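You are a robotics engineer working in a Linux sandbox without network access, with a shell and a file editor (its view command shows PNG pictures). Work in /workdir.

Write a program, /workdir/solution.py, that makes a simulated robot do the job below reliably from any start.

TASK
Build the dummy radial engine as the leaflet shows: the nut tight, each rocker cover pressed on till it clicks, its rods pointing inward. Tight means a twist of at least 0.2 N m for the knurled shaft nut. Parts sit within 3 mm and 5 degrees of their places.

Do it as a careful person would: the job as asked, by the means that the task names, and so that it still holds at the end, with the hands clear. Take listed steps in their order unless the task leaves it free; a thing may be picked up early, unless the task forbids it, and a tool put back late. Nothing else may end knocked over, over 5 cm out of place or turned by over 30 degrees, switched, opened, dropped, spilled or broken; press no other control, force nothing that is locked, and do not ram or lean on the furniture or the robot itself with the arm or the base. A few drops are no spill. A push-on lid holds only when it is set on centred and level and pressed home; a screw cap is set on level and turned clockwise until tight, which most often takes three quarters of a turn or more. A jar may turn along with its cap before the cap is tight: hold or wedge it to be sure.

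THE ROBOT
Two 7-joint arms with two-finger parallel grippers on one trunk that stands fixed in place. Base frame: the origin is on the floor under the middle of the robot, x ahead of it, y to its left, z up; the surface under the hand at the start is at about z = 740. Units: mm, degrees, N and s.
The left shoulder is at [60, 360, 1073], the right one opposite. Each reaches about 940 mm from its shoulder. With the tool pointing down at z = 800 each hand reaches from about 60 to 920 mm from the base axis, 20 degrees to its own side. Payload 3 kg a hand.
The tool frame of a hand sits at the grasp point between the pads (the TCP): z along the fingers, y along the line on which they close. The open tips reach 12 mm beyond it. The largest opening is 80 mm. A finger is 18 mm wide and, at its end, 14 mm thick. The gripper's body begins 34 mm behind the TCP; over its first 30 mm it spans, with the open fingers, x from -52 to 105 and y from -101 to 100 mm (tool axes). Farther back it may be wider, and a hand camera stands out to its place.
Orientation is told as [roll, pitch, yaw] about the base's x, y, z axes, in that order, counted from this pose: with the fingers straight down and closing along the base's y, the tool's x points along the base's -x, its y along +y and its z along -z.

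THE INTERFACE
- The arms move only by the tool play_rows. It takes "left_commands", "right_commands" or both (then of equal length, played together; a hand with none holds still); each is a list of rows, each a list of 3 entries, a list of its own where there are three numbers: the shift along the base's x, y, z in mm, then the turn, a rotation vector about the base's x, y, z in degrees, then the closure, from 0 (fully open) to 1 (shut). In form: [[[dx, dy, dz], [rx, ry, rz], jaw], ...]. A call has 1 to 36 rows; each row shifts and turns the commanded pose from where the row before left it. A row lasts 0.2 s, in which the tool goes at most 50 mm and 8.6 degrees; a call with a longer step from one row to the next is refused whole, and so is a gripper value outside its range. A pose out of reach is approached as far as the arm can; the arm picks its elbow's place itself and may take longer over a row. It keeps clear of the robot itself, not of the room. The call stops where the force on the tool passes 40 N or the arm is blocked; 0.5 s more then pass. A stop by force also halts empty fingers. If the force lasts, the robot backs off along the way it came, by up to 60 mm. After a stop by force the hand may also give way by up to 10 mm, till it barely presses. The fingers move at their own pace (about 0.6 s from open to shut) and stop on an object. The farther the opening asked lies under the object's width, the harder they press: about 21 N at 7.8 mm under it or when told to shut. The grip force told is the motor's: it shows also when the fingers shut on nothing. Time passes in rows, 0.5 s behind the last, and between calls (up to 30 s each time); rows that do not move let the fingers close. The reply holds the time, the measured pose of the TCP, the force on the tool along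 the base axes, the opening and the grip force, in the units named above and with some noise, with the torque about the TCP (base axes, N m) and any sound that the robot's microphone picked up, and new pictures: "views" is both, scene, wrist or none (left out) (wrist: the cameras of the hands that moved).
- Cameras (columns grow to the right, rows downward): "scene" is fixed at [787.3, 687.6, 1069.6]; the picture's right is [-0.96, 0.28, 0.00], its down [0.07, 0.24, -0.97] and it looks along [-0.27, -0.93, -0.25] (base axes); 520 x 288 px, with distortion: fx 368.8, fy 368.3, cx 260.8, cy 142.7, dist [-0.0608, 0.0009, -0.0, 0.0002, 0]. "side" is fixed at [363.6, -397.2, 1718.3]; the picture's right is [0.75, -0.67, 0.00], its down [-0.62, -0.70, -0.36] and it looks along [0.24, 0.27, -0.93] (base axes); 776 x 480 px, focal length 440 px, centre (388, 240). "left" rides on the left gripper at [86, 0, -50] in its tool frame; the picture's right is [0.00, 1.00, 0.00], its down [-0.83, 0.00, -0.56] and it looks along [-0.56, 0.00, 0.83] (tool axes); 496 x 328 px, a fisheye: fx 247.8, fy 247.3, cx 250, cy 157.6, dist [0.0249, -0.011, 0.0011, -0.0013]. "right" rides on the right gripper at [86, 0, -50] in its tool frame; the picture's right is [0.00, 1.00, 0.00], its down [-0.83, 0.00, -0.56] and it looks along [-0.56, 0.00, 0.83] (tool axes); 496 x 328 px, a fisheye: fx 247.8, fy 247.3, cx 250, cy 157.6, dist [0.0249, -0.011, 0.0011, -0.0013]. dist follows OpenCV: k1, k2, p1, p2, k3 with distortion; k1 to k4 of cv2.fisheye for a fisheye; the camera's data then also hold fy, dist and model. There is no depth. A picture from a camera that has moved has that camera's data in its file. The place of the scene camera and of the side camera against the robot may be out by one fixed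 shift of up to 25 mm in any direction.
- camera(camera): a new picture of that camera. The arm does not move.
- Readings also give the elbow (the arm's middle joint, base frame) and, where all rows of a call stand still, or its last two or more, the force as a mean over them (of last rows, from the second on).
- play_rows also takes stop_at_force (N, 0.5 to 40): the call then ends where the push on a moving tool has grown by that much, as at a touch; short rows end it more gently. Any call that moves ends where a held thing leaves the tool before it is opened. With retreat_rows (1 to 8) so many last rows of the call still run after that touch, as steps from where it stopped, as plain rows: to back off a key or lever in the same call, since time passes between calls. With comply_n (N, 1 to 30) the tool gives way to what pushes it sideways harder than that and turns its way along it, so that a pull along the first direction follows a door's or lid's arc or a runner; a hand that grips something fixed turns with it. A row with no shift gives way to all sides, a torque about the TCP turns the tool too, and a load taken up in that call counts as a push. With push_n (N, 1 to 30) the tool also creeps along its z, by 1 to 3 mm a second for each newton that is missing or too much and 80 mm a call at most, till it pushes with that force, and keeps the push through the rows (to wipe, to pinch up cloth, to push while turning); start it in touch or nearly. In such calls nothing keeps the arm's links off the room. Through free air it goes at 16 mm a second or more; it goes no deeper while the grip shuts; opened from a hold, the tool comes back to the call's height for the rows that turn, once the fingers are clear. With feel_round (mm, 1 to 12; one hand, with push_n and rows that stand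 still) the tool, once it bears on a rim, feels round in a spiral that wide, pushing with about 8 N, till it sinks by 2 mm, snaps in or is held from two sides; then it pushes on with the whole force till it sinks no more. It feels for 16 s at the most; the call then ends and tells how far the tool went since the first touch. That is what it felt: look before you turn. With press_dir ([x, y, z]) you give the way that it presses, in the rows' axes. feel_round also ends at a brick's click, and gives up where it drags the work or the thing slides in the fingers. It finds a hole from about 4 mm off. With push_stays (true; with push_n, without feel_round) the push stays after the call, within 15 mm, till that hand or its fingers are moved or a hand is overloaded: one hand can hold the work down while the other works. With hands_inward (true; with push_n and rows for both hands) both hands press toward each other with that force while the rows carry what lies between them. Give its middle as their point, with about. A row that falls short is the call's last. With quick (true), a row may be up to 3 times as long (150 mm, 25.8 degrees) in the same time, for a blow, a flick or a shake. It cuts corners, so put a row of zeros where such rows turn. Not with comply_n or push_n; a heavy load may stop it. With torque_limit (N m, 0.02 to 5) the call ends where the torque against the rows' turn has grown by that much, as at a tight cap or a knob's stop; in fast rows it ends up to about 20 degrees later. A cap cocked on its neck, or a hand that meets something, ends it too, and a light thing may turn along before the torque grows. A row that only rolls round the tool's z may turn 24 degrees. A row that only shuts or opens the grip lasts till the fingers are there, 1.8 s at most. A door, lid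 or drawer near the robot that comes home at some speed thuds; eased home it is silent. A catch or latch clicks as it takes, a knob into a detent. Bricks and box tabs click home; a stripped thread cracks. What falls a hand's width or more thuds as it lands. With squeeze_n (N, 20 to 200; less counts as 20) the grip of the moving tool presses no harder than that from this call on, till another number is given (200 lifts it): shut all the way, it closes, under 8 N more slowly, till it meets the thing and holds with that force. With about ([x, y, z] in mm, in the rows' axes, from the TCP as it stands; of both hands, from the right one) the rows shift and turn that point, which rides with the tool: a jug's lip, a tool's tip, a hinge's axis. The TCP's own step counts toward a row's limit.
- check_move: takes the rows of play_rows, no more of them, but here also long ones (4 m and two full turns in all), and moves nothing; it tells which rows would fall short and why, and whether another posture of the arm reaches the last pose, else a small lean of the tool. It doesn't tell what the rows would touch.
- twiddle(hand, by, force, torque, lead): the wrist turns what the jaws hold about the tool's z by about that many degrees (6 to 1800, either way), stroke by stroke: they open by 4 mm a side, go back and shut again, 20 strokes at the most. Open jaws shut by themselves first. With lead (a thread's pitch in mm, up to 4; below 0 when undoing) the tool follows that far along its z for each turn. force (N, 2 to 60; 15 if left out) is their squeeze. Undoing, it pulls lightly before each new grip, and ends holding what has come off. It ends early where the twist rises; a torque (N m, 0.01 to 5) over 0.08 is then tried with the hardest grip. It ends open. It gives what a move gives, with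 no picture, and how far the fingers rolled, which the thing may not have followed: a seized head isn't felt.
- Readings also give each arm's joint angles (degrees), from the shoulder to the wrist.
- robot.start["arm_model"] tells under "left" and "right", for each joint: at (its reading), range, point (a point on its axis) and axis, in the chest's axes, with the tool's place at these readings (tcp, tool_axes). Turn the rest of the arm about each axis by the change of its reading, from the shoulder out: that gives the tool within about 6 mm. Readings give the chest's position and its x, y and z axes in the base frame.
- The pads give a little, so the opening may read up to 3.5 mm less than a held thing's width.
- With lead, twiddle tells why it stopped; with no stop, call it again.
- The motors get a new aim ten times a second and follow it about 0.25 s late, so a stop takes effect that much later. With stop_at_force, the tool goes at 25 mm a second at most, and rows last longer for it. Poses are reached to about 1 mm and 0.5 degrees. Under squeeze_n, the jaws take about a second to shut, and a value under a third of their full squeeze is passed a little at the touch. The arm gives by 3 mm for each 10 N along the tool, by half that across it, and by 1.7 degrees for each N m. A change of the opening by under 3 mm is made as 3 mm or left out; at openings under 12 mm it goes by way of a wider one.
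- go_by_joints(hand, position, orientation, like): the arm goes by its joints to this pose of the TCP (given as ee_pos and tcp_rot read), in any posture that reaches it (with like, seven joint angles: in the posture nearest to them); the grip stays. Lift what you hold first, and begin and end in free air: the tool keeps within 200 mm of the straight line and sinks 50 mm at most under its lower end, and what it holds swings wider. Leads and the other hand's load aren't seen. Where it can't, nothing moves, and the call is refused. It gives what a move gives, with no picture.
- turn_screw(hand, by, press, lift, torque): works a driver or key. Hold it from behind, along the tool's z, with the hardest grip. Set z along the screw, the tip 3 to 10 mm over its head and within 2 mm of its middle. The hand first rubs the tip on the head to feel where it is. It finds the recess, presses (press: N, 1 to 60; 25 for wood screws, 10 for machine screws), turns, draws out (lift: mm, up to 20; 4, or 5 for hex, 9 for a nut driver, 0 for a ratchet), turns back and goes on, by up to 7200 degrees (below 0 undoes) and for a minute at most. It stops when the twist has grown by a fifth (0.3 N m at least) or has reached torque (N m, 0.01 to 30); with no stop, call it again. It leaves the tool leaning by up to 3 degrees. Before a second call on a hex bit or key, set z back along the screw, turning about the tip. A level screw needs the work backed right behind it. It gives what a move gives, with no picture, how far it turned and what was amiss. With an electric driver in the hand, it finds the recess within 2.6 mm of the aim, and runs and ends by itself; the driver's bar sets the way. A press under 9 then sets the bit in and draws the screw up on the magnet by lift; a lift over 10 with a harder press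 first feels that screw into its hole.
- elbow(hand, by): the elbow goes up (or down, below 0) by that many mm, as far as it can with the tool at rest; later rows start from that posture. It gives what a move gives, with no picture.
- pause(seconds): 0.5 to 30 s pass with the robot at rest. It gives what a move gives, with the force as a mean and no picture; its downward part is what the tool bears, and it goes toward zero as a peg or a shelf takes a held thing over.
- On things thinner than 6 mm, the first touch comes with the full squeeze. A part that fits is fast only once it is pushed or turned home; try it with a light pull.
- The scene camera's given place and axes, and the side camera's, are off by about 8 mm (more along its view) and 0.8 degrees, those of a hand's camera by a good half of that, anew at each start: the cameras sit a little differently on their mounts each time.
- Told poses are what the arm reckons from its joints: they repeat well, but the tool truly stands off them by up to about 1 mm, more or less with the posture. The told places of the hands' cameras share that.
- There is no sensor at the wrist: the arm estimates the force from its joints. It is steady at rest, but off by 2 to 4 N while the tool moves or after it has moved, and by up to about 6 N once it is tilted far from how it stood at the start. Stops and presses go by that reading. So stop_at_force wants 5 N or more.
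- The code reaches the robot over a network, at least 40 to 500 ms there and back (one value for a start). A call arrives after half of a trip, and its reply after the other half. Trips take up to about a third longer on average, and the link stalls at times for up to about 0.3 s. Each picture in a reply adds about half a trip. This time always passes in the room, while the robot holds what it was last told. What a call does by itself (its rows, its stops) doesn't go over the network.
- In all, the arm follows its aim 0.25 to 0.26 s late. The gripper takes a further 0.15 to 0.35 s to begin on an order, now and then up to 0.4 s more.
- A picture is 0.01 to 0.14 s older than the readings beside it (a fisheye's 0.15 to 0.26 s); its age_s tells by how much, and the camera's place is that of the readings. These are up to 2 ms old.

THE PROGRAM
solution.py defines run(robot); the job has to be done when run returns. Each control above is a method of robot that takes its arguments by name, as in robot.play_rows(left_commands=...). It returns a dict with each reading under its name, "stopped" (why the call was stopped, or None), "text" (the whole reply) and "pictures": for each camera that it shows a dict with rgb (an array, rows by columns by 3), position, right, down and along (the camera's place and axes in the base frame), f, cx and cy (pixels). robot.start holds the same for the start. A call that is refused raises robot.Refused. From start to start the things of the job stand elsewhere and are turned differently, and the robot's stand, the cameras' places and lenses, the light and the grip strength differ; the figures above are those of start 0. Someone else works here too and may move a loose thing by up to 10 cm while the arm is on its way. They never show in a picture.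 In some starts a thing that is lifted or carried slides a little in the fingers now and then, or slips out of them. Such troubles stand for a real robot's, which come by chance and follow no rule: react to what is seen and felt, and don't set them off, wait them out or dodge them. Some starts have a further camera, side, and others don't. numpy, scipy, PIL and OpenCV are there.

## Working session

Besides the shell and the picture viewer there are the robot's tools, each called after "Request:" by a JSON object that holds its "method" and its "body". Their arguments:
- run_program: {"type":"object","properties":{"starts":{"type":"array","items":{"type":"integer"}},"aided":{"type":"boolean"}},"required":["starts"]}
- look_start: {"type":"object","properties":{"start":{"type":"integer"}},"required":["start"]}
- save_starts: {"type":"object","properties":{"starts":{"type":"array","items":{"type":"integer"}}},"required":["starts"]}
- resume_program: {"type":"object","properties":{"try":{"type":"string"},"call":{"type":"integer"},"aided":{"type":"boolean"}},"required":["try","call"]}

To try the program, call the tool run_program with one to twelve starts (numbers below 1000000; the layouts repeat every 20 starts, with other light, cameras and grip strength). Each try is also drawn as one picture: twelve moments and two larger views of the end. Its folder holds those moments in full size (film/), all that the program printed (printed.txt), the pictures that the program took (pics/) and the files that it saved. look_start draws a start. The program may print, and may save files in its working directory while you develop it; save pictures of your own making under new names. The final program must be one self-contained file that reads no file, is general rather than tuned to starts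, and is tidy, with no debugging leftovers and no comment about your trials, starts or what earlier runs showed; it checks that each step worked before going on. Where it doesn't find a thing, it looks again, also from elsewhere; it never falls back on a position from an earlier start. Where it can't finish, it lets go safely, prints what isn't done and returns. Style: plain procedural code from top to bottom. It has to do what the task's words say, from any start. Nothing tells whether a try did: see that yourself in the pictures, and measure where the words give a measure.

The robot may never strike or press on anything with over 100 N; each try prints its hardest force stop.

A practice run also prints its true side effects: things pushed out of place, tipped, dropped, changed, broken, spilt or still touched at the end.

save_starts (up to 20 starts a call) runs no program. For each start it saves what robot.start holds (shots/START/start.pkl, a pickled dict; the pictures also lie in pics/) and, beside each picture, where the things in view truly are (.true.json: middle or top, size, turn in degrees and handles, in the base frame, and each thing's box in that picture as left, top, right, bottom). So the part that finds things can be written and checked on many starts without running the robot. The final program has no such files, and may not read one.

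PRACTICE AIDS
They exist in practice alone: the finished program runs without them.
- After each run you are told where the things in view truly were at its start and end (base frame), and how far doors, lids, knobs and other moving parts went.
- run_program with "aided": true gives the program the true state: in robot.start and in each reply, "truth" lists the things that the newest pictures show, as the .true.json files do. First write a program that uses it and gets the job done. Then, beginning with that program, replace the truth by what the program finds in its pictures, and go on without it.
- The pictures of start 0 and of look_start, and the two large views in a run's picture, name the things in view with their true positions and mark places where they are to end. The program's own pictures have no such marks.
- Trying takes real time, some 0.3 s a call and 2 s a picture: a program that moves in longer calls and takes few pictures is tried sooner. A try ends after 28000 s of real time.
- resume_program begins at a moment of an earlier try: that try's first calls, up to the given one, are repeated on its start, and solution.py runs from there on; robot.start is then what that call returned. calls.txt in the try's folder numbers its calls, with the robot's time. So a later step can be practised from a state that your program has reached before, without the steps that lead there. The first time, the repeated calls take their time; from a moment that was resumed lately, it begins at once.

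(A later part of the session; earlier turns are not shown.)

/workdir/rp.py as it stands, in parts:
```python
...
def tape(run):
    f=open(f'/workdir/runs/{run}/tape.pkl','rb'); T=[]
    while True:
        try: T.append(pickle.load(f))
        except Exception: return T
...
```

```bash
cd /workdir; cat > lg.sh <<'EOF'
#!/bin/bash
# lg.sh run [from to]: tagged lines only
grep -E "^(SAY|PLAN|FALLEN|SEEK|FREE|DRAG|REFUSED|END)|STOP|ENTER.*False|SEATED.*None" runs/$1/log.txt | cut -c1-${2:-170}
EOF
chmod +x lg.sh; ./lg.sh 022_start22
```

```text
SAY RIGHTED 0 [0, 0, 0, 0, 0, 0]
PLAN cylinder left hold [  0.   0. -40.] cost 0 w 69/80 tilt 0 from [713.64 118.26 740.  ] 34 RELAY
SAY Looking again: the left arm does not reach a place
FREE [697.  115.  754.6] [0. 0. 0.] tilt 0 fall 0
SAY RIGHTED 0 [0, 0, 0, 0, 0, 0]
PLAN rocker cover right hold [ 0.  0. 20.] cost 0 w 33/47 tilt 0 from [ 490.48 -344.93  740.  ] -6 RELAY
SAY Looking again: the right arm does not reach a place
FREE [472.   15.  754.6] [0. 0. 0.] tilt 0 fall 0
FALLEN rocker cover q 0.96 spot [ 611.74 -301.6   749.89] at [ 612.19 -300.62  746.12] [  1.  -0. -16.] tilt 1
SEEK rocker cover [ 611.83 -300.79  748.42] True
SAY RIGHTED 0 [0, 0, 0, 0, 0, 0]
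PLAN rocker cover right hold [ 0.  0. 40.] cost 0 w 33/47 tilt 0 from [ 494.58 -431.87  740.  ] 14 RELAY
SAY DROP rocker cover flip [659.  16.]
SAY Looking again: injected
FALLEN cylinder q 0.68 spot [482.74 193.5  756.49] at [483.28 193.04 748.83] [-0.  0. 11.] tilt 0
SEEK cylinder [482.05 192.34 754.  ] True
FALLEN rocker cover q 0.83 spot [538.13 185.7  759.19] at [538.23 185.3  755.03] [ 91.  -1. 150.] tilt 91
SEEK rocker cover [535.63 186.1  763.93] True
PLAN rocker cover left hold [-0. 40. 70.] cost 33 w 17/23 tilt 91 from [535.25 180.09 755.09] 150 RELAY
FREE [ 472.   -135.    772.81] [  0. -32.   0.] tilt 21 fall 5
FALLEN rocker cover q 0.93 spot [ 480.59 -136.25  749.89] at [ 481.18 -135.71  746.24] [ 0. -0. 95.] tilt 0
SEEK rocker cover [ 484.43 -135.    752.  ] True
SAY RIGHTED 1 [0, 0, 0, 0, 0, 0]
PLAN cylinder left hold [  0.   0. -90.] cost 0 w 69/80 tilt 0 from [477.98 112.4  740.  ] 17 RELAY
SAY Looking again: the left arm does not reach a place
FREE [472.  115.  754.6] [ 0.  0. 45.] tilt 0 fall 0
SAY RIGHTED 0 [0, 0, 0, 0, 0, 0]
PLAN shaft nut right hold [   0.    0. -100.] cost 0 w 27/41 tilt 0 from [ 582.65 -472.3   740.  ] 0 RELAY
SAY DROP shaft nut flip [ 606. -247.]
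SAY Looking again: injected
FALLEN cylinder q 0.74 spot [462.54 -65.87 756.63] at [460.9  -66.24 749.27] [ 1. -1. 20.] tilt 1
SEEK cylinder [459.58 -66.53 754.  ] True
FALLEN shaft nut q 0.21 spot [890.97 510.01 799.88] at [873.95 529.09 811.41] [-61.   2.   1.] tilt 61
FALLEN shaft nut q 0.22 spot [873.95 529.09 811.41] at [870.58 523.56 821.13] [-62.  -0.   2.] tilt 62
SEEK shaft nut [890.97 510.01 799.88] False
FALLEN shaft nut q 0.35 spot [398.69 100.5  820.59] at [408.15 114.4  819.28] [ 43. -71. -38.] tilt 76
FALLEN shaft nut q 0.41 spot [408.15 114.4  819.28] at [408.25 114.38 819.09] [ 179.   78. -178.] tilt 102
SEEK shaft nut [398.69 100.5  820.59] False
FALLEN shaft nut q 0.36 spot [943.29 551.73 778.71] at [948.2  558.09 763.64] [-67.   0.  -1.] tilt 67
FALLEN shaft nut q 0.38 spot [948.2  558.09 763.64] at [939.53 561.64 755.97] [-67.   0.  -1.] tilt 67
SEEK shaft nut [918.24 512.98 793.64] False
FALLEN shaft nut q 0.37 spot [400.93 153.79 821.52] at [409.24 162.35 819.44] [  0. -78.   1.] tilt 78
FALLEN shaft nut q 0.38 spot [409.24 162.35 819.44] at [408.15 170.1  820.81] [  0. -72.   1.] tilt 72
SEEK shaft nut [400.93 153.79 821.52] False
SAY RIGHTED 0 [0, 0, 0, 0, 1, 0]
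PLAN gear housing left hold [ 0.  0. 80.] cost 6 w 44/58 tilt 0 from [629.25 285.32 740.  ] 0 RELAY
SAY DROP gear housing flip [602. 135.]
SAY Looking again: injected
FALLEN gear housing q 0.95 spot [620.12 149.68 760.53] at [619.28 149.4  752.24] [-179.    0.  180.] tilt 179
SEEK gear housing [619.53 149.84 759.88] True
FALLEN shaft nut q 0.24 spot [887.32 509.28 797.2 ] at [882.36 518.16 801.78] [-60.   2.   1.] tilt 60
FALLEN shaft nut q 0.20 spot [882.36 518.16 801.78] at [873.42 526.09 815.8 ] [-62.   8.   5.] tilt 62
SEEK shaft nut [887.32 509.28 797.2 ] False
FALLEN shaft nut q 0.18 spot [871.87 485.26 814.78] at [868.67 478.93 794.54] [ 7. 65.  0.] tilt 65
FALLEN shaft nut q 0.17 spot [868.67 478.93 794.54] at [868.92 480.27 794.24] [ 2. 63. -0.] tilt 63
SEEK shaft nut [871.87 485.26 814.78] False
FALLEN shaft nut q 0.55 spot [887.34 554.38 766.59] at [900.76 557.08 757.21] [-92.   0.  -2.] tilt 92
FALLEN shaft nut q 0.59 spot [900.76 557.08 757.21] at [918.31 556.28 763.69] [-92.   4.  -4.] tilt 92
SEEK shaft nut [851.17 512.53 784.6 ] False
FALLEN shaft nut q 0.57 spot [910.92 137.76 758.28] at [909.73 146.02 760.83] [-106.   19.   -6.] tilt 105
FALLEN shaft nut q 0.54 spot [909.73 146.02 760.83] at [930.73 150.74 772.19] [-104.  -12.    6.] tilt 104
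SEEK shaft nut [876.86 153.63 822.18] False
PLAN gear housing left hold [  0. -20. 120.] cost 87 w 44/58 tilt 179 from [620.07 149.68 763.17] 180 RELAY
FREE [ 497.   -360.    788.23] [  0.  76. 135.] tilt 83 fall 18
FALLEN gear housing q 0.93 spot [ 516.9  -385.75  760.38] at [ 516.88 -384.85  752.39] [-178.   -1.   61.] tilt 178
SEEK gear housing [ 503.67 -366.68  752.  ] True
PLAN gear housing right hold [  0. -20. -30.] cost 83 w 44/58 tilt 178 from [ 516.83 -385.86  763.31] 61 RELAY
#543 1456.7 r12 [515.1, -384.8, 772.3] [-0.3, -20.1, -29.9] op 57.7 0.0 F [-1.6, -1.3, 2.3] T 0.24  STOP stopped in row 10 (right hand): the arm was blocked (forearm on s
SAY Looking again: the hand met something on its way to a gear housing
FALLEN gear housing q 0.94 spot [ 517.   -385.93  760.86] at [ 516.11 -386.06  752.39] [ 179.    0. -180.] tilt 179
SEEK gear housing [ 517.11 -386.43  758.61] True
FALLEN shaft nut q 0.16 spot [872.62 509.72 819.28] at [882.67 524.13 828.38] [-63.  -0.  -1.] tilt 63
FALLEN shaft nut q 0.17 spot [882.67 524.13 828.38] at [893.34 518.12 839.09] [113.   5.   6.] tilt 113
SEEK shaft nut [872.62 509.72 819.28] False
FALLEN shaft nut q 0.27 spot [816.6  512.52 809.61] at [806.24 510.17 802.19] [ -0. -78.   0.] tilt 78
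FALLEN shaft nut q 0.28 spot [806.24 510.17 802.19] at [806.5  509.71 803.3 ] [ -2. -77.   0.] tilt 77
SEEK shaft nut [816.6  512.52 809.61] False
FALLEN shaft nut q 0.37 spot [945.28 552.22 779.12] at [947.36 558.66 763.29] [-68.   0.  -0.] tilt 68
FALLEN shaft nut q 0.39 spot [947.36 558.66 763.29] at [938.81 562.09 755.85] [-68.  -1.   2.] tilt 68
SEEK shaft nut [918.94 512.88 810.09] False
FALLEN shaft nut q 0.44 spot [916.31 136.35 758.91] at [912.94 146.93 762.94] [73.  0.  1.] tilt 73
FALLEN shaft nut q 0.42 spot [912.94 146.93 762.94] at [917.12 147.86 764.88] [73.  1.  2.] tilt 73
SEEK shaft nut [882.41 145.71 761.93] False
PLAN gear housing right hold [  0. -20. -20.] cost 85 w 44/58 tilt 179 from [ 516.92 -386.05  763.32] -180 RELAY
FREE [ 472.   -385.    788.23] [ 0. 76.  0.] tilt 84 fall 23
#644 1740.5 rJ [533.9, -451.0, 840.5] [0.0, -4.0, -18.8] op 43.3 35.5 F [-1.9, -1.6, -0.9] T 0.08  STOP stopped (right hand): the force on the tool passed its limit at 40
SAY Looking again: the right arm was stopped on its way
FREE [ 472.   -385.    788.23] [ 0. 76.  0.] tilt 84 fall 23
FALLEN gear housing q 0.42 spot [ 466.71 -384.92  752.  ] at [ 456.12 -380.85  765.33] [  6. -60.  -8.] tilt 61
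FALLEN gear housing q 0.42 spot [ 456.12 -380.85  765.33] at [ 467.59 -368.43  768.8 ] [77. -0. -1.] tilt 77
SEEK gear housing [ 466.71 -384.92  752.  ] False
SAY Looking again: a gear housing is not where it was tipped
FALLEN shaft nut q 0.39 spot [931.73 553.13 778.67] at [940.66 561.07 757.66] [-67.  -0.  -1.] tilt 67
FALLEN shaft nut q 0.35 spot [940.66 561.07 757.66] at [921.84 563.05 761.13] [86.  4. -0.] tilt 86
SEEK shaft nut [891.22 510.43 798.52] False
FALLEN shaft nut q 0.26 spot [399.59 106.35 821.74] at [389.49 118.39 804.23] [104. -67. -95.] tilt 95
FALLEN shaft nut q 0.43 spot [389.49 118.39 804.23] at [389.92 124.18 798.97] [-142.  -78.  137.] tilt 100
SEEK shaft nut [399.59 106.35 821.74] False
FALLEN shaft nut q 0.39 spot [945.53 552.62 777.89] at [949.85 558.38 759.82] [-87.   1.  -4.] tilt 87
FALLEN shaft nut q 0.39 spot [949.85 558.38 759.82] at [934.32 561.37 756.16] [-66. -10.  -2.] tilt 66
SEEK shaft nut [916.84 513.54 792.15] False
FALLEN shaft nut q 0.47 spot [397.63 -94.93 812.47] at [ 387.46 -106.91  812.42] [-150.  -75.  150.] tilt 103
FALLEN shaft nut q 0.48 spot [ 387.46 -106.91  812.42] at [ 387.62 -107.42  812.09] [-147.  -76.  144.] tilt 102
SEEK shaft nut [397.63 -94.93 812.47] False
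SAY RIGHTED 3 [0, 0, 0, 1, 1, 0]
PLAN rocker cover right hold [ 0.  0. 20.] cost 0 w 33/47 tilt 0 from [ 523.4 -285.5  740. ] -3 RELAY
SAY Looking again: the right arm does not reach a place
FREE [ 522.  -335.   754.6] [0. 0. 0.] tilt 0 fall 0
FALLEN shaft nut q 0.20 spot [890.52 509.67 795.67] at [886.56 515.76 805.19] [-59.   9.   4.] tilt 60
FALLEN shaft nut q 0.20 spot [886.56 515.76 805.19] at [871.48 522.31 821.7 ] [-66.  -1.   2.] tilt 66
SEEK shaft nut [890.52 509.67 795.67] False
FALLEN shaft nut q 0.18 spot [858.55 511.37 787.31] at [869.17 518.26 801.19] [-60.   1.   1.] tilt 60
FALLEN shaft nut q 0.17 spot [869.17 518.26 801.19] at [850.05 523.24 820.39] [-60.  -9.  -4.] tilt 61
SEEK shaft nut [858.55 511.37 787.31] False
FALLEN shaft nut q 0.18 spot [874.43 487.21 811.07] at [883.76 502.48 822.51] [-54.   2.  -2.] tilt 54
FALLEN shaft nut q 0.16 spot [883.76 502.48 822.51] at [874.59 510.58 835.9 ] [-59.  -8.  -4.] tilt 59
SEEK shaft nut [874.43 487.21 811.07] False
FALLEN shaft nut q 0.57 spot [910.66 137.61 758.43] at [930.28 150.31 771.03] [-104.    4.    2.] tilt 104
FALLEN shaft nut q 0.56 spot [930.28 150.31 771.03] at [932.25 150.45 770.32] [-105.  -11.    8.] tilt 104
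SEEK shaft nut [875.88 153.97 822.03] False
FALLEN rocker cover q 0.98 spot [ 611.84 -301.7   749.95] at [ 612.43 -300.42  746.13] [  1.  -0. -16.] tilt 1
SEEK rocker cover [ 611.63 -300.97  748.45] True
SAY RIGHTED 0 [0, 0, 0, 1, 1, 0]
SAY Not done: 7 x cylinder not mounted; 1 x crankcase front not mounted; 1 x ignition ring not mounted; 1 x gear housing not mounted; 1 x shaft nut not mounted; 7 x rocke
END cpu 413
```

```bash
cd /workdir; ./lg.sh 022_start45 | sed -n '3,200p'; echo; ./lg.sh 022_start0 | sed -n '12,200p'
```

```text
PLAN cylinder right hold 0 cost 0 w 28/42 tilt 0 from [596.48  93.74 740.  ] 1 seat 1
SAY DROP cylinder engine [ 483. -176.]
SAY Looking again: injected
FALLEN cylinder q 0.68 spot [ 492.9  -179.24  777.46] at [ 491.85 -182.39  774.18] [  0.  11. -80.] tilt 11
SEEK cylinder [ 493.08 -179.78  777.13] True
PLAN cylinder right hold [  0. -10.  20.] cost 11 w 69/80 tilt 11 from [ 495.   -199.95  761.08] -80 RELAY
FREE [555.   73.  760.9] [ 0. -8.  0.] tilt 11 fall 0
FALLEN cylinder q 0.70 spot [563.3   67.76 755.39] at [562.91  69.   749.13] [   0.    1. -101.] tilt 1
SEEK cylinder [562.03  69.08 752.  ] True
PLAN cylinder right hold 0 cost 0 w 28/42 tilt 0 from [559.27  49.43 740.  ] -101 seat 1
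PLAN cylinder right hold 0 cost 0 w 28/42 tilt 0 from [416.66 250.09 740.  ] 22 seat -1
PLAN cylinder right hold 0 cost 0 w 28/42 tilt 0 from [431.33 -61.85 740.  ] -5 seat 2
SAY DROP cylinder engine [ 563. -202.]
SAY Looking again: injected
FALLEN cylinder q 0.75 spot [ 508.94 -224.17  775.37] at [ 509.1  -227.41  773.6 ] [-180.   -3.  -90.] tilt 177
SEEK cylinder [ 507.63 -221.03  777.8 ] True
PLAN cylinder right hold [  0. -20.  90.] cost 80 w 32/46 tilt 177 from [ 509.03 -246.89  784.12] -90 RELAY
FREE [555.    73.   788.23] [  0.  76. 135.] tilt 81 fall 3
FALLEN cylinder q 0.75 spot [588.26  39.14 761.68] at [592.96  34.54 756.88] [180. -10. -45.] tilt 170
SEEK cylinder [565.59  62.5  752.  ] True
PLAN cylinder right hold 0 cost 0 w 28/42 tilt 0 from [417.14  12.39 740.  ] 19 seat 2
PLAN cylinder right hold 0 cost 0 w 28/42 tilt 0 from [392.17 163.41 740.  ] -3 seat -2
PLAN cylinder right hold 0 cost 0 w 28/42 tilt 0 from [419.43 108.59 740.  ] 2 seat 3
PLAN cylinder left hold [  0. -20. 130.] cost 68 w 33/47 tilt 170 from [605.7   21.68 769.63] -45 RELAY
FREE [455.    48.   794.83] [ 0. 76. 45.] tilt 74 fall 0
FALLEN cylinder q 0.76 spot [474.18  67.42 755.92] at [478.88  73.22 749.18] [-0. -1. 45.] tilt 1
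SEEK cylinder [449.75  44.8  752.  ] True
PLAN cylinder left hold 0 cost 0 w 28/42 tilt 0 from [493.13  87.42 740.  ] 45 seat -3
SAY DROP cylinder engine [ 559. -211.]
SAY Looking again: injected
   SEATED cylinder None
   SEATED cylinder None
   SEATED cylinder None
FALLEN cylinder q 0.66 spot [ 535.44 -202.98  768.63] at [ 525.61 -212.77  769.16] [   0.    0. -101.] tilt 1
SEEK cylinder [ 537.12 -202.26  771.03] True
FALLEN cylinder q 0.65 spot [ 565.26 -214.11  784.84] at [ 558.52 -209.59  792.47] [  1.   2. 147.] tilt 3
SEEK cylinder [ 564.38 -212.26  786.54] True
PLAN cylinder right hold 0 cost 0 w 28/42 tilt 3 from [ 542.02 -199.03  782.14] 147 seat -3
PLAN crankcase front left hold 0 cost 0 w 40/54 tilt 0 from [723.62 124.84 740.  ] 75 seat 0
SAY DROP crankcase front engine [ 506. -210.]
SAY Looking again: injected
FALLEN crankcase front q 0.44 spot [ 492.8  -212.93  772.46] at [ 506.77 -211.02  784.01] [-174.   10. -179.] tilt 169
FALLEN crankcase front q 0.73 spot [ 506.77 -211.02  784.01] at [ 507.4  -209.49  796.66] [-5. -9.  2.] tilt 11
SEEK crankcase front [ 491.31 -214.54  774.36] True
PLAN crankcase front right hold [  0.  20. -80.] cost 8 w 74/80 tilt 11 from [ 507.78 -210.21  786.26] 2 RELAY
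FREE [455.    48.   757.49] [ 0. 26. 45.] tilt 8 fall 0
FALLEN crankcase front q 0.78 spot [452.43  45.47 756.43] at [453.9   46.13 750.42] [-0.  0. -0.] tilt 0
SEEK crankcase front [455.28  43.65 752.  ] True
PLAN crankcase front right hold 0 cost 0 w 40/54 tilt 0 from [452.6   46.38 740.  ] 0 seat 0
PLAN ignition ring right hold 0 cost 0 w 59/73 tilt 0 from [ 356.67 -134.53  740.  ] 0 seat 0
PLAN gear housing right hold 0 cost 0 w 44/58 tilt 0 from [580.01 238.71 740.  ] 60 seat 0
SAY DROP gear housing engine [ 485. -180.]
SAY Looking again: injected
FALLEN gear housing q 0.88 spot [ 492.41 -199.03  776.59] at [ 494.32 -202.09  780.48] [28. 20.  6.] tilt 34
SEEK gear housing [ 492.7  -200.04  779.61] True
DRAG ('right', array([ 493.92, -202.54,  807.93]), array([ 0.,  0., 15.]), array([ 482.86, -216.73,  807.93]))
FALLEN gear housing q 0.87 spot [ 489.6  -205.36  775.46] at [ 491.46 -208.54  779.94] [27. 14.  3.] tilt 31
SEEK gear housing [ 482.86 -216.73  781.7 ] True
DRAG ('right', array([ 490.93, -208.96,  807.03]), array([0., 0., 0.]), array([ 480.16, -223.38,  807.03]))
FALLEN gear housing q 0.86 spot [ 487.83 -210.44  774.41] at [ 489.92 -213.41  779.49] [23. 13.  3.] tilt 26
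SEEK gear housing [ 480.16 -223.38  781.1 ] True
PLAN gear housing right hold [  0.  40. -50.] cost 42 w 41/47 tilt 26 from [ 486.56 -209.25  769.91] 3 RELAY
FREE [455.    48.   757.44] [ 0. 14.  0.] tilt 4 fall 0
PLAN gear housing right hold 0 cost 0 w 44/58 tilt 0 from [467.95  48.19 740.  ] 51 seat 0
#684 1721.2 r1 [538.8, -148.0, 808.8] [0.1, -0.4, 2.1] op 42.2 26.1 F [-0.9, 0.4, 0.9] T 0.11  STOP stopped in row 1 (right hand): the force on the tool changed by as muc
SAY Not done: 1 x shaft nut not mounted; 7 x rocker cover not mounted; the nut is not tight
END cpu 473

PLAN gear housing left hold 0 cost 0 w 44/58 tilt 0 from [708.4  182.58 740.  ] 0 seat 0
PLAN shaft nut right hold 0 cost 0 w 26/40 tilt 0 from [ 690.55 -487.75  740.  ] -120 seat 1
PLAN rocker cover right hold 0 cost 0 w 30/44 tilt 0 from [ 434.88 -290.03  740.  ] 0 seat 0
SAY DROP rocker cover wedge [ 579. -188.]
SAY Looking again: injected
FALLEN rocker cover q 0.88 spot [ 577.66 -190.26  767.99] at [ 578.15 -190.48  768.86] [  -1.   30. -115.] tilt 30
SEEK rocker cover [ 578.98 -191.1   768.96] True
DRAG ('right', array([ 581.75, -184.35,  791.12]), array([-25.,   0., 150.]), array([ 570.07, -198.04,  791.12]))
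FALLEN rocker cover q 0.91 spot [ 578.02 -190.62  768.15] at [ 578.3  -190.49  768.87] [  -0.   30. -116.] tilt 30
SEEK rocker cover [ 566.26 -204.63  769.72] True
DRAG ('right', array([ 581.9 , -184.36,  791.09]), array([ 25.,  -0., -30.]), array([ 570.23, -198.07,  791.09]))
FALLEN rocker cover q 0.91 spot [ 577.94 -190.42  768.51] at [ 578.27 -190.57  769.02] [  -1.   28. -116.] tilt 28
SEEK rocker cover [ 566.42 -204.66  769.73] True
DRAG ('right', array([ 583.46, -185.6 ,  791.19]), array([ 25.,   0., -45.]), array([ 571.8 , -199.32,  791.19]))
FALLEN rocker cover q 0.91 spot [ 578.16 -190.5   768.51] at [ 578.35 -190.48  769.03] [  -0.   30. -116.] tilt 30
SEEK rocker cover [ 566.42 -204.7   769.91] True
DRAG ('right', array([ 583.52, -185.54,  791.18]), array([-25.,  -0., 135.]), array([ 571.86, -199.26,  791.18]))
FALLEN rocker cover q 0.91 spot [ 578.41 -190.5   768.58] at [ 578.51 -190.53  769.18] [  -0.   30. -116.] tilt 30
SEEK rocker cover [ 566.47 -204.64  769.89] True
DRAG ('right', array([ 580.27, -183.62,  791.33]), array([ 25.,   0., -15.]), array([ 568.64, -197.36,  791.33]))
FALLEN rocker cover q 0.92 spot [ 578.25 -190.57  768.32] at [ 578.53 -190.69  768.7 ] [  -1.   27. -117.] tilt 27
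SEEK rocker cover [ 566.67 -204.72  770.04] True
DRAG ('right', array([ 580.31, -183.74,  790.74]), array([-25.,   0., 165.]), array([ 568.69, -197.49,  790.74]))
FALLEN rocker cover q 0.92 spot [ 578.29 -190.61  768.38] at [ 578.35 -190.51  769.1 ] [   0.   30. -115.] tilt 30
SEEK rocker cover [ 566.72 -204.85  769.59] True
DRAG ('right', array([ 578.14, -190.96,  786.44]), array([0., 0., 0.]), array([ 566.48, -204.68,  786.44]))
FALLEN rocker cover q 0.74 spot [ 571.01 -199.63  770.57] at [ 571.08 -198.6   768.12] [ -19.   89. -140.] tilt 89
SEEK rocker cover [ 566.48 -204.68  769.96] True
PLAN rocker cover right hold [  0. -20. -10.] cost 102 w 18/24 tilt 89 from [ 574.2  -193.48  768.04] -140 RELAY
FREE [482.    21.   758.93] [ 0. 44. 45.] tilt 71 fall 0
FALLEN rocker cover q 0.90 spot [480.51  18.76 758.86] at [480.73  19.23 755.24] [ -90.   -0. -135.] tilt 90
SEEK rocker cover [472.51  12.25 752.  ] True
PLAN rocker cover right hold 0 cost 0 w 30/44 tilt 0 from [ 419.02 -203.39  740.  ] -17 seat -1
PLAN rocker cover right hold 0 cost 0 w 30/44 tilt 0 from [ 533.3  -274.63  740.  ] 20 seat 0
SAY DROP rocker cover engine [ 588. -217.]
SAY Looking again: injected
FALLEN rocker cover q 0.80 spot [ 512.   -357.77  760.23] at [ 511.98 -357.55  755.44] [ 90.   0. -28.] tilt 90
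SEEK rocker cover [ 512.78 -357.64  758.79] True
FALLEN rocker cover q 0.87 spot [480.39  19.01 758.6 ] at [480.49  19.29 754.81] [ -91.    0. -135.] tilt 91
SEEK rocker cover [480.36  19.66 757.85] True
PLAN rocker cover right hold 3 cost 4 w 30/44 tilt 0 from [ 601.34 -402.22  740.  ] 23 seat 0
PLAN rocker cover right hold 0 cost 0 w 30/44 tilt 0 from [ 622.28 -327.66  740.  ] 2 seat -2
PLAN rocker cover right hold 5 cost 5 w 30/44 tilt 0 from [ 701.59 -300.73  740.  ] -10 seat 1
SAY DROP rocker cover wedge [650. -54.]
SAY Looking again: injected
FALLEN rocker cover q 0.85 spot [649.86 -52.8  768.13] at [650.45 -52.99 768.88] [-1. 31. 32.] tilt 31
SEEK rocker cover [650.09 -52.65 769.06] True
FALLEN rocker cover q 0.87 spot [480.48  18.77 758.84] at [480.69  19.06 755.61] [ -90.    0. -135.] tilt 90
SEEK rocker cover [480.03  19.53 757.83] True
FALLEN rocker cover q 0.82 spot [ 512.11 -357.57  760.29] at [ 512.08 -357.41  755.19] [ 90.   0. -28.] tilt 90
SEEK rocker cover [ 512.89 -358.12  759.26] True
DRAG ('right', array([648.91, -60.07, 791.2 ]), array([ 25.,   0., 165.]), array([653.81, -42.75, 791.2 ]))
FALLEN rocker cover q 0.79 spot [648.55 -49.62 768.68] at [649.2  -50.07 769.96] [ 1. 41. 28.] tilt 41
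SEEK rocker cover [655.79 -35.39 769.74] True
DRAG ('right', array([647.81, -57.13, 792.69]), array([-25.,   0., -15.]), array([652.33, -39.7 , 792.69]))
FALLEN rocker cover q 0.79 spot [646.91 -44.38 768.15] at [647.39 -44.39 769.73] [ 0. 41. 11.] tilt 41
SEEK rocker cover [654.31 -32.35 770.72] True
PLAN rocker cover right hold [   0.  -10. -110.] cost 41 w 21/35 tilt 41 from [643.53 -45.08 765.19] 11 RELAY
FREE [432.   146.   762.61] [ 0. 14.  0.] tilt 34 fall 1
FALLEN rocker cover q 0.96 spot [449.54 140.53 749.79] at [449.87 139.68 745.83] [  1.   3. 105.] tilt 3
SEEK rocker cover [444.2 150.5 752. ] True
PLAN rocker cover left hold 0 cost 0 w 30/44 tilt 0 from [449.84 139.38 740.  ] 105 seat 1
PLAN rocker cover right hold 7 cost 6 w 16/30 tilt 0 from [ 448.4  -504.85  740.  ] -16 seat -3
PLAN rocker cover right hold [  0. -20.  70.] cost 17 w 17/31 tilt 90 from [ 514.87 -352.1   755.24] -28 RELAY
FREE [432.   146.   766.04] [ 0. 52.  0.] tilt 20 fall 5
FALLEN rocker cover q 0.92 spot [435.51 144.57 750.1 ] at [435.93 144.06 745.95] [  0.  -2. -87.] tilt 2
SEEK rocker cover [429.74 146.13 752.  ] True
PLAN rocker cover right hold 0 cost 0 w 30/44 tilt 0 from [435.99 143.8  740.  ] -87 seat 2
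SAY DROP rocker cover engine [ 579. -111.]
SAY Looking again: injected
FALLEN rocker cover q 0.84 spot [580.94 -60.39 768.19] at [583.44 -59.21 766.  ] [-180.    3.  -84.] tilt 177
SEEK rocker cover [579.45 -60.81 766.89] True
FALLEN rocker cover q 0.89 spot [480.46  19.03 758.43] at [480.5  19.3 754.8] [ -91.    1. -135.] tilt 91
SEEK rocker cover [480.68  19.72 757.85] True
PLAN rocker cover right hold [  0. -20.   0.] cost 130 w 54/60 tilt 177 from [583.43 -59.54 771.99] -84 RELAY
FREE [432.   146.   788.23] [  0.  76. 135.] tilt 84 fall 32
FALLEN rocker cover q 0.91 spot [453.17 145.   758.35] at [452.86 144.99 754.72] [90.  1. 44.] tilt 90
SEEK rocker cover [455.36 147.95 752.  ] True
PLAN rocker cover left hold [  0. -20. 140.] cost 18 w 17/31 tilt 90 from [448.69 149.3  754.71] 44 RELAY
#965 2779.7 l12 [458.5, 139.8, 773.7] [0.0, -20.0, 140.0] op 31.2 0.6 F [-2.5, -1.7, 3.4] T -0.02  STOP stopped in row 12 (left hand): the force on the tool changed by as
SAY Looking again: the hand met something on its way to a rocker cover
FALLEN rocker cover q 0.89 spot [453.3  145.55 758.91] at [452.94 145.38 754.99] [90.  1. 44.] tilt 90
SEEK rocker cover [452.24 145.66 758.19] True
FALLEN rocker cover q 0.89 spot [480.34  18.83 758.93] at [480.58  19.34 755.08] [ -90.   -2. -135.] tilt 90
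SEEK rocker cover [480.11  19.21 758.15] True
PLAN rocker cover left hold [  0.  40. -40.] cost 22 w 17/31 tilt 90 from [448.76 149.69 755.  ] 44 RELAY
SAY Looking again: the fingers did not close well on a rocker cover
FALLEN rocker cover q 0.96 spot [436.36 154.84 749.  ] at [436.45 154.62 746.01] [ 0.  1. 33.] tilt 1
SEEK rocker cover [435.64 154.37 747.  ] True
FALLEN rocker cover q 0.92 spot [480.61  18.9  759.06] at [480.78  19.33 754.72] [ -90.    0. -136.] tilt 90
SEEK rocker cover [480.55  19.92 758.04] True
PLAN rocker cover left hold 0 cost 0 w 30/44 tilt 0 from [436.38 154.61 740.  ] 33 seat 2
PLAN rocker cover left hold [ -0.  40. -50.] cost 24 w 16/30 tilt 90 from [476.58  23.62 754.71] -136 RELAY
FREE [482.    21.   769.06] [ -0. -30.  45.] tilt 20 fall 4
FALLEN rocker cover q 0.97 spot [486.26  27.26 749.44] at [486.73  27.26 746.05] [  0.   1. -47.] tilt 1
SEEK rocker cover [490.63  29.69 752.  ] True
PLAN rocker cover left hold 0 cost 0 w 30/44 tilt 0 from [486.68  27.36 740.  ] -47 seat 3
REFUSED go_by_joints [300.0, 540.0, 1140.0] [0.0, 0.0, 0.0] it found no way there; nothing moved
SAY The engine is built.
END cpu 855
```

```bash
cd /workdir; export OMP_NUM_THREADS=1 OPENBLAS_NUM_THREADS=1; grep -E "^ROOM" runs/022_start22/log.txt; grep -E "^#(539|54[0-4]|64[1-5]) " runs/022_start22/log.txt | cut -c1-330
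python3 - <<'EOF'
from rp import *
T=tape('022_start22')
for n in (539,540,541,542,543,642,643,644): print(n,T[n][2]['right_joint angles'],T[n][2]['right_elbow'],T[n][1].get('like') and np.round(T[n][1]['like']))
EOF
grep -E "^#(96[1-5]) |^#103[3-7] " -A1 runs/022_start0/log.txt | cut -c1-200
```

```text
ROOM [ 422. -460.  788.  292.] -550.0 820.82 440.0 643
#539 1443.4 r2 [513.8, -409.9, 915.2] [0.1, 0.1, -179.9] op 79.9 0.0 F [0.4, -2.4, -0.7] T -0.01  
#540 1450.3 rJ [514.8, -384.7, 915.3] [-0.1, -19.9, -30.0] op 79.9 0.0 F [-1.7, -0.9, 0.2] T 0.17   [10, -3, -16, 154, -40, 14, 62]
#541 1452.4 r6 [515.0, -385.0, 831.7] [-0.1, -19.9, -30.0] op 57.7 0.0 F [-1.4, -1.6, 0.7] T 0.33 PIC 
#542 1454.0 r1 [514.8, -385.4, 801.0] [-0.1, -19.9, -30.0] op 57.7 0.0 F [-2.3, -2.4, -0.1] T 0.25  
#543 1456.7 r12 [515.1, -384.8, 772.3] [-0.3, -20.1, -29.9] op 57.7 0.0 F [-1.6, -1.3, 2.3] T 0.24  STOP stopped in row 10 (right hand): the arm was blocked (forearm on something outside); the commanded pose is now the measured one
#544 1458.9 r6 [514.4, -384.3, 914.8] [-0.2, -20.0, -29.9] op 57.7 0.0 F [-1.8, -1.6, 0.5] T 0.28  
#641 1732.7 r12 [514.6, -385.6, 755.4] [-0.2, -19.9, -19.9] op 57.7 0.1 F [-0.8, -2.1, 0.8] T 0.26  
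#642 1734.9 r2 [514.7, -385.6, 755.6] [-0.2, -19.9, -19.9] op 43.3 35.6 F [-0.8, -2.1, 0.7] T 0.26  
#643 1737.9 r5 [514.4, -384.7, 869.7] [-0.2, -19.9, -19.9] op 43.3 35.3 F [-1.6, -2.1, -0.1] T 0.19  
#644 1740.5 rJ [533.9, -451.0, 840.5] [0.0, -4.0, -18.8] op 43.3 35.5 F [-1.9, -1.6, -0.9] T 0.08  STOP stopped (right hand): the force on the tool passed its limit at 40 N (the readings are from after the stop); the commanded pose is now the measured one [-11, 13, 0, 143, -2, 19, 9]
#645 1741.7 r1 [534.0, -450.9, 840.4] [0.1, -4.0, -18.7] op 43.3 35.2 F [-2.1, -1.1, -0.7] T 0.05  
539 [-1.4, -0.4, -4.8, 145.4, -0.2, 34.8, -186.1] [140.1, -369.1, 1390.0] None
540 [9.6, -3.1, -16.1, 154.2, -40.3, 13.5, 61.6] [124.8, -372.1, 1393.0] [ 18.  -3. -25. 154. -42.  14.  63.]
541 [12.7, 14.3, -23.2, 147.6, -69.6, 1.6, 90.3] [214.9, -358.9, 1360.0] None
542 [19.5, 22.6, -30.8, 141.9, -86.3, -3.8, 109.4] [250.0, -337.2, 1337.1] None
543 [-23.7, 25.4, 12.7, 138.5, -103.4, 11.7, 118.5] [258.1, -426.9, 1323.9] None
642 [35.8, 39.3, -44.6, 145.6, -51.2, -24.2, 74.7] [293.1, -263.1, 1281.0] None
643 [11.8, 6.3, -21.7, 153.3, -49.0, 1.8, 59.2] [174.8, -366.8, 1379.1] None
644 [-10.6, 13.4, -0.3, 143.4, -1.5, 19.3, 9.2] [210.9, -389.0, 1361.0] [ -2.  39.   0.  96.  -2. 121.  -2.]
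#961 2771.1 l2 [464.9, 88.1, 914.6] [0.1, -0.1, 179.9] op 79.9 0.3 F [-2.9, -2.4, -0.2] T -0.07  
#962 2773.2 lJ [459.1, 139.4, 914.5] [0.2, -20.1, 139.8] op 79.9 0.1 F [-3.3, -2.2, 1.4] T -0.06   [26, 8, 5, 130, -4, 61, -187]
#963 2775.2 l6 [459.1, 139.8, 838.4] [-0.1, -19.9, 140.0] op 31.2 0.1 F [-1.9, -1.6, 0.2] T 0.21 PIC 
   fit rocker cover q 0.87 [-0.03  0.   -1.19  0.   -0.09 -0.  ] at [447.84 150.14 754.71] 44.0
#964 2776.5 l1 [458.2, 140.8, 807.9] [-0.1, -20.0, 140.1] op 31.2 0.0 F [-3.2, -1.8, 2.1] T 0.04  
#965 2779.7 l12 [458.5, 139.8, 773.7] [0.0, -20.0, 140.0] op 31.2 0.6 F [-2.5, -1.7, 3.4] T -0.02  STOP stopped in row 12 (left hand): the force on the tool changed by as much as was asked; the comman
SAY Looking again: the hand met something on its way to a rocker cover
--
#1033 2983.8 l6 [460.2, 139.1, 835.7] [0.3, 40.0, -39.7] op 31.2 0.1 F [-1.8, -0.2, 2.1] T 0.11 PIC 
   fit rocker cover q 0.72 [-0.17 -0.01 -1.31 -0.    0.28 -0.  ] at [447.73 150.51 755.  ] 44.4
#1034 2985.1 l1 [459.6, 139.8, 805.5] [0.3, 40.1, -39.7] op 31.2 0.1 F [-2.0, 0.4, 1.7] T 0.11  
#1035 2988.3 l12 [459.2, 139.7, 760.2] [0.3, 40.1, -39.7] op 31.2 0.0 F [-3.2, -0.2, 3.1] T 0.08  
#1036 2990.0 l2 [459.1, 139.7, 760.2] [0.3, 40.0, -39.7] op 0.0 15.9 F [-2.5, 0.5, 3.5] T 0.15  
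#1037 2991.7 l2 [459.1, 139.7, 760.3] [0.3, 40.0, -39.7] op 31.0 0.0 F [-2.5, 0.4, 3.5] T 0.13  
SAY Looking again: the fingers did not close well on a rocker cover
```

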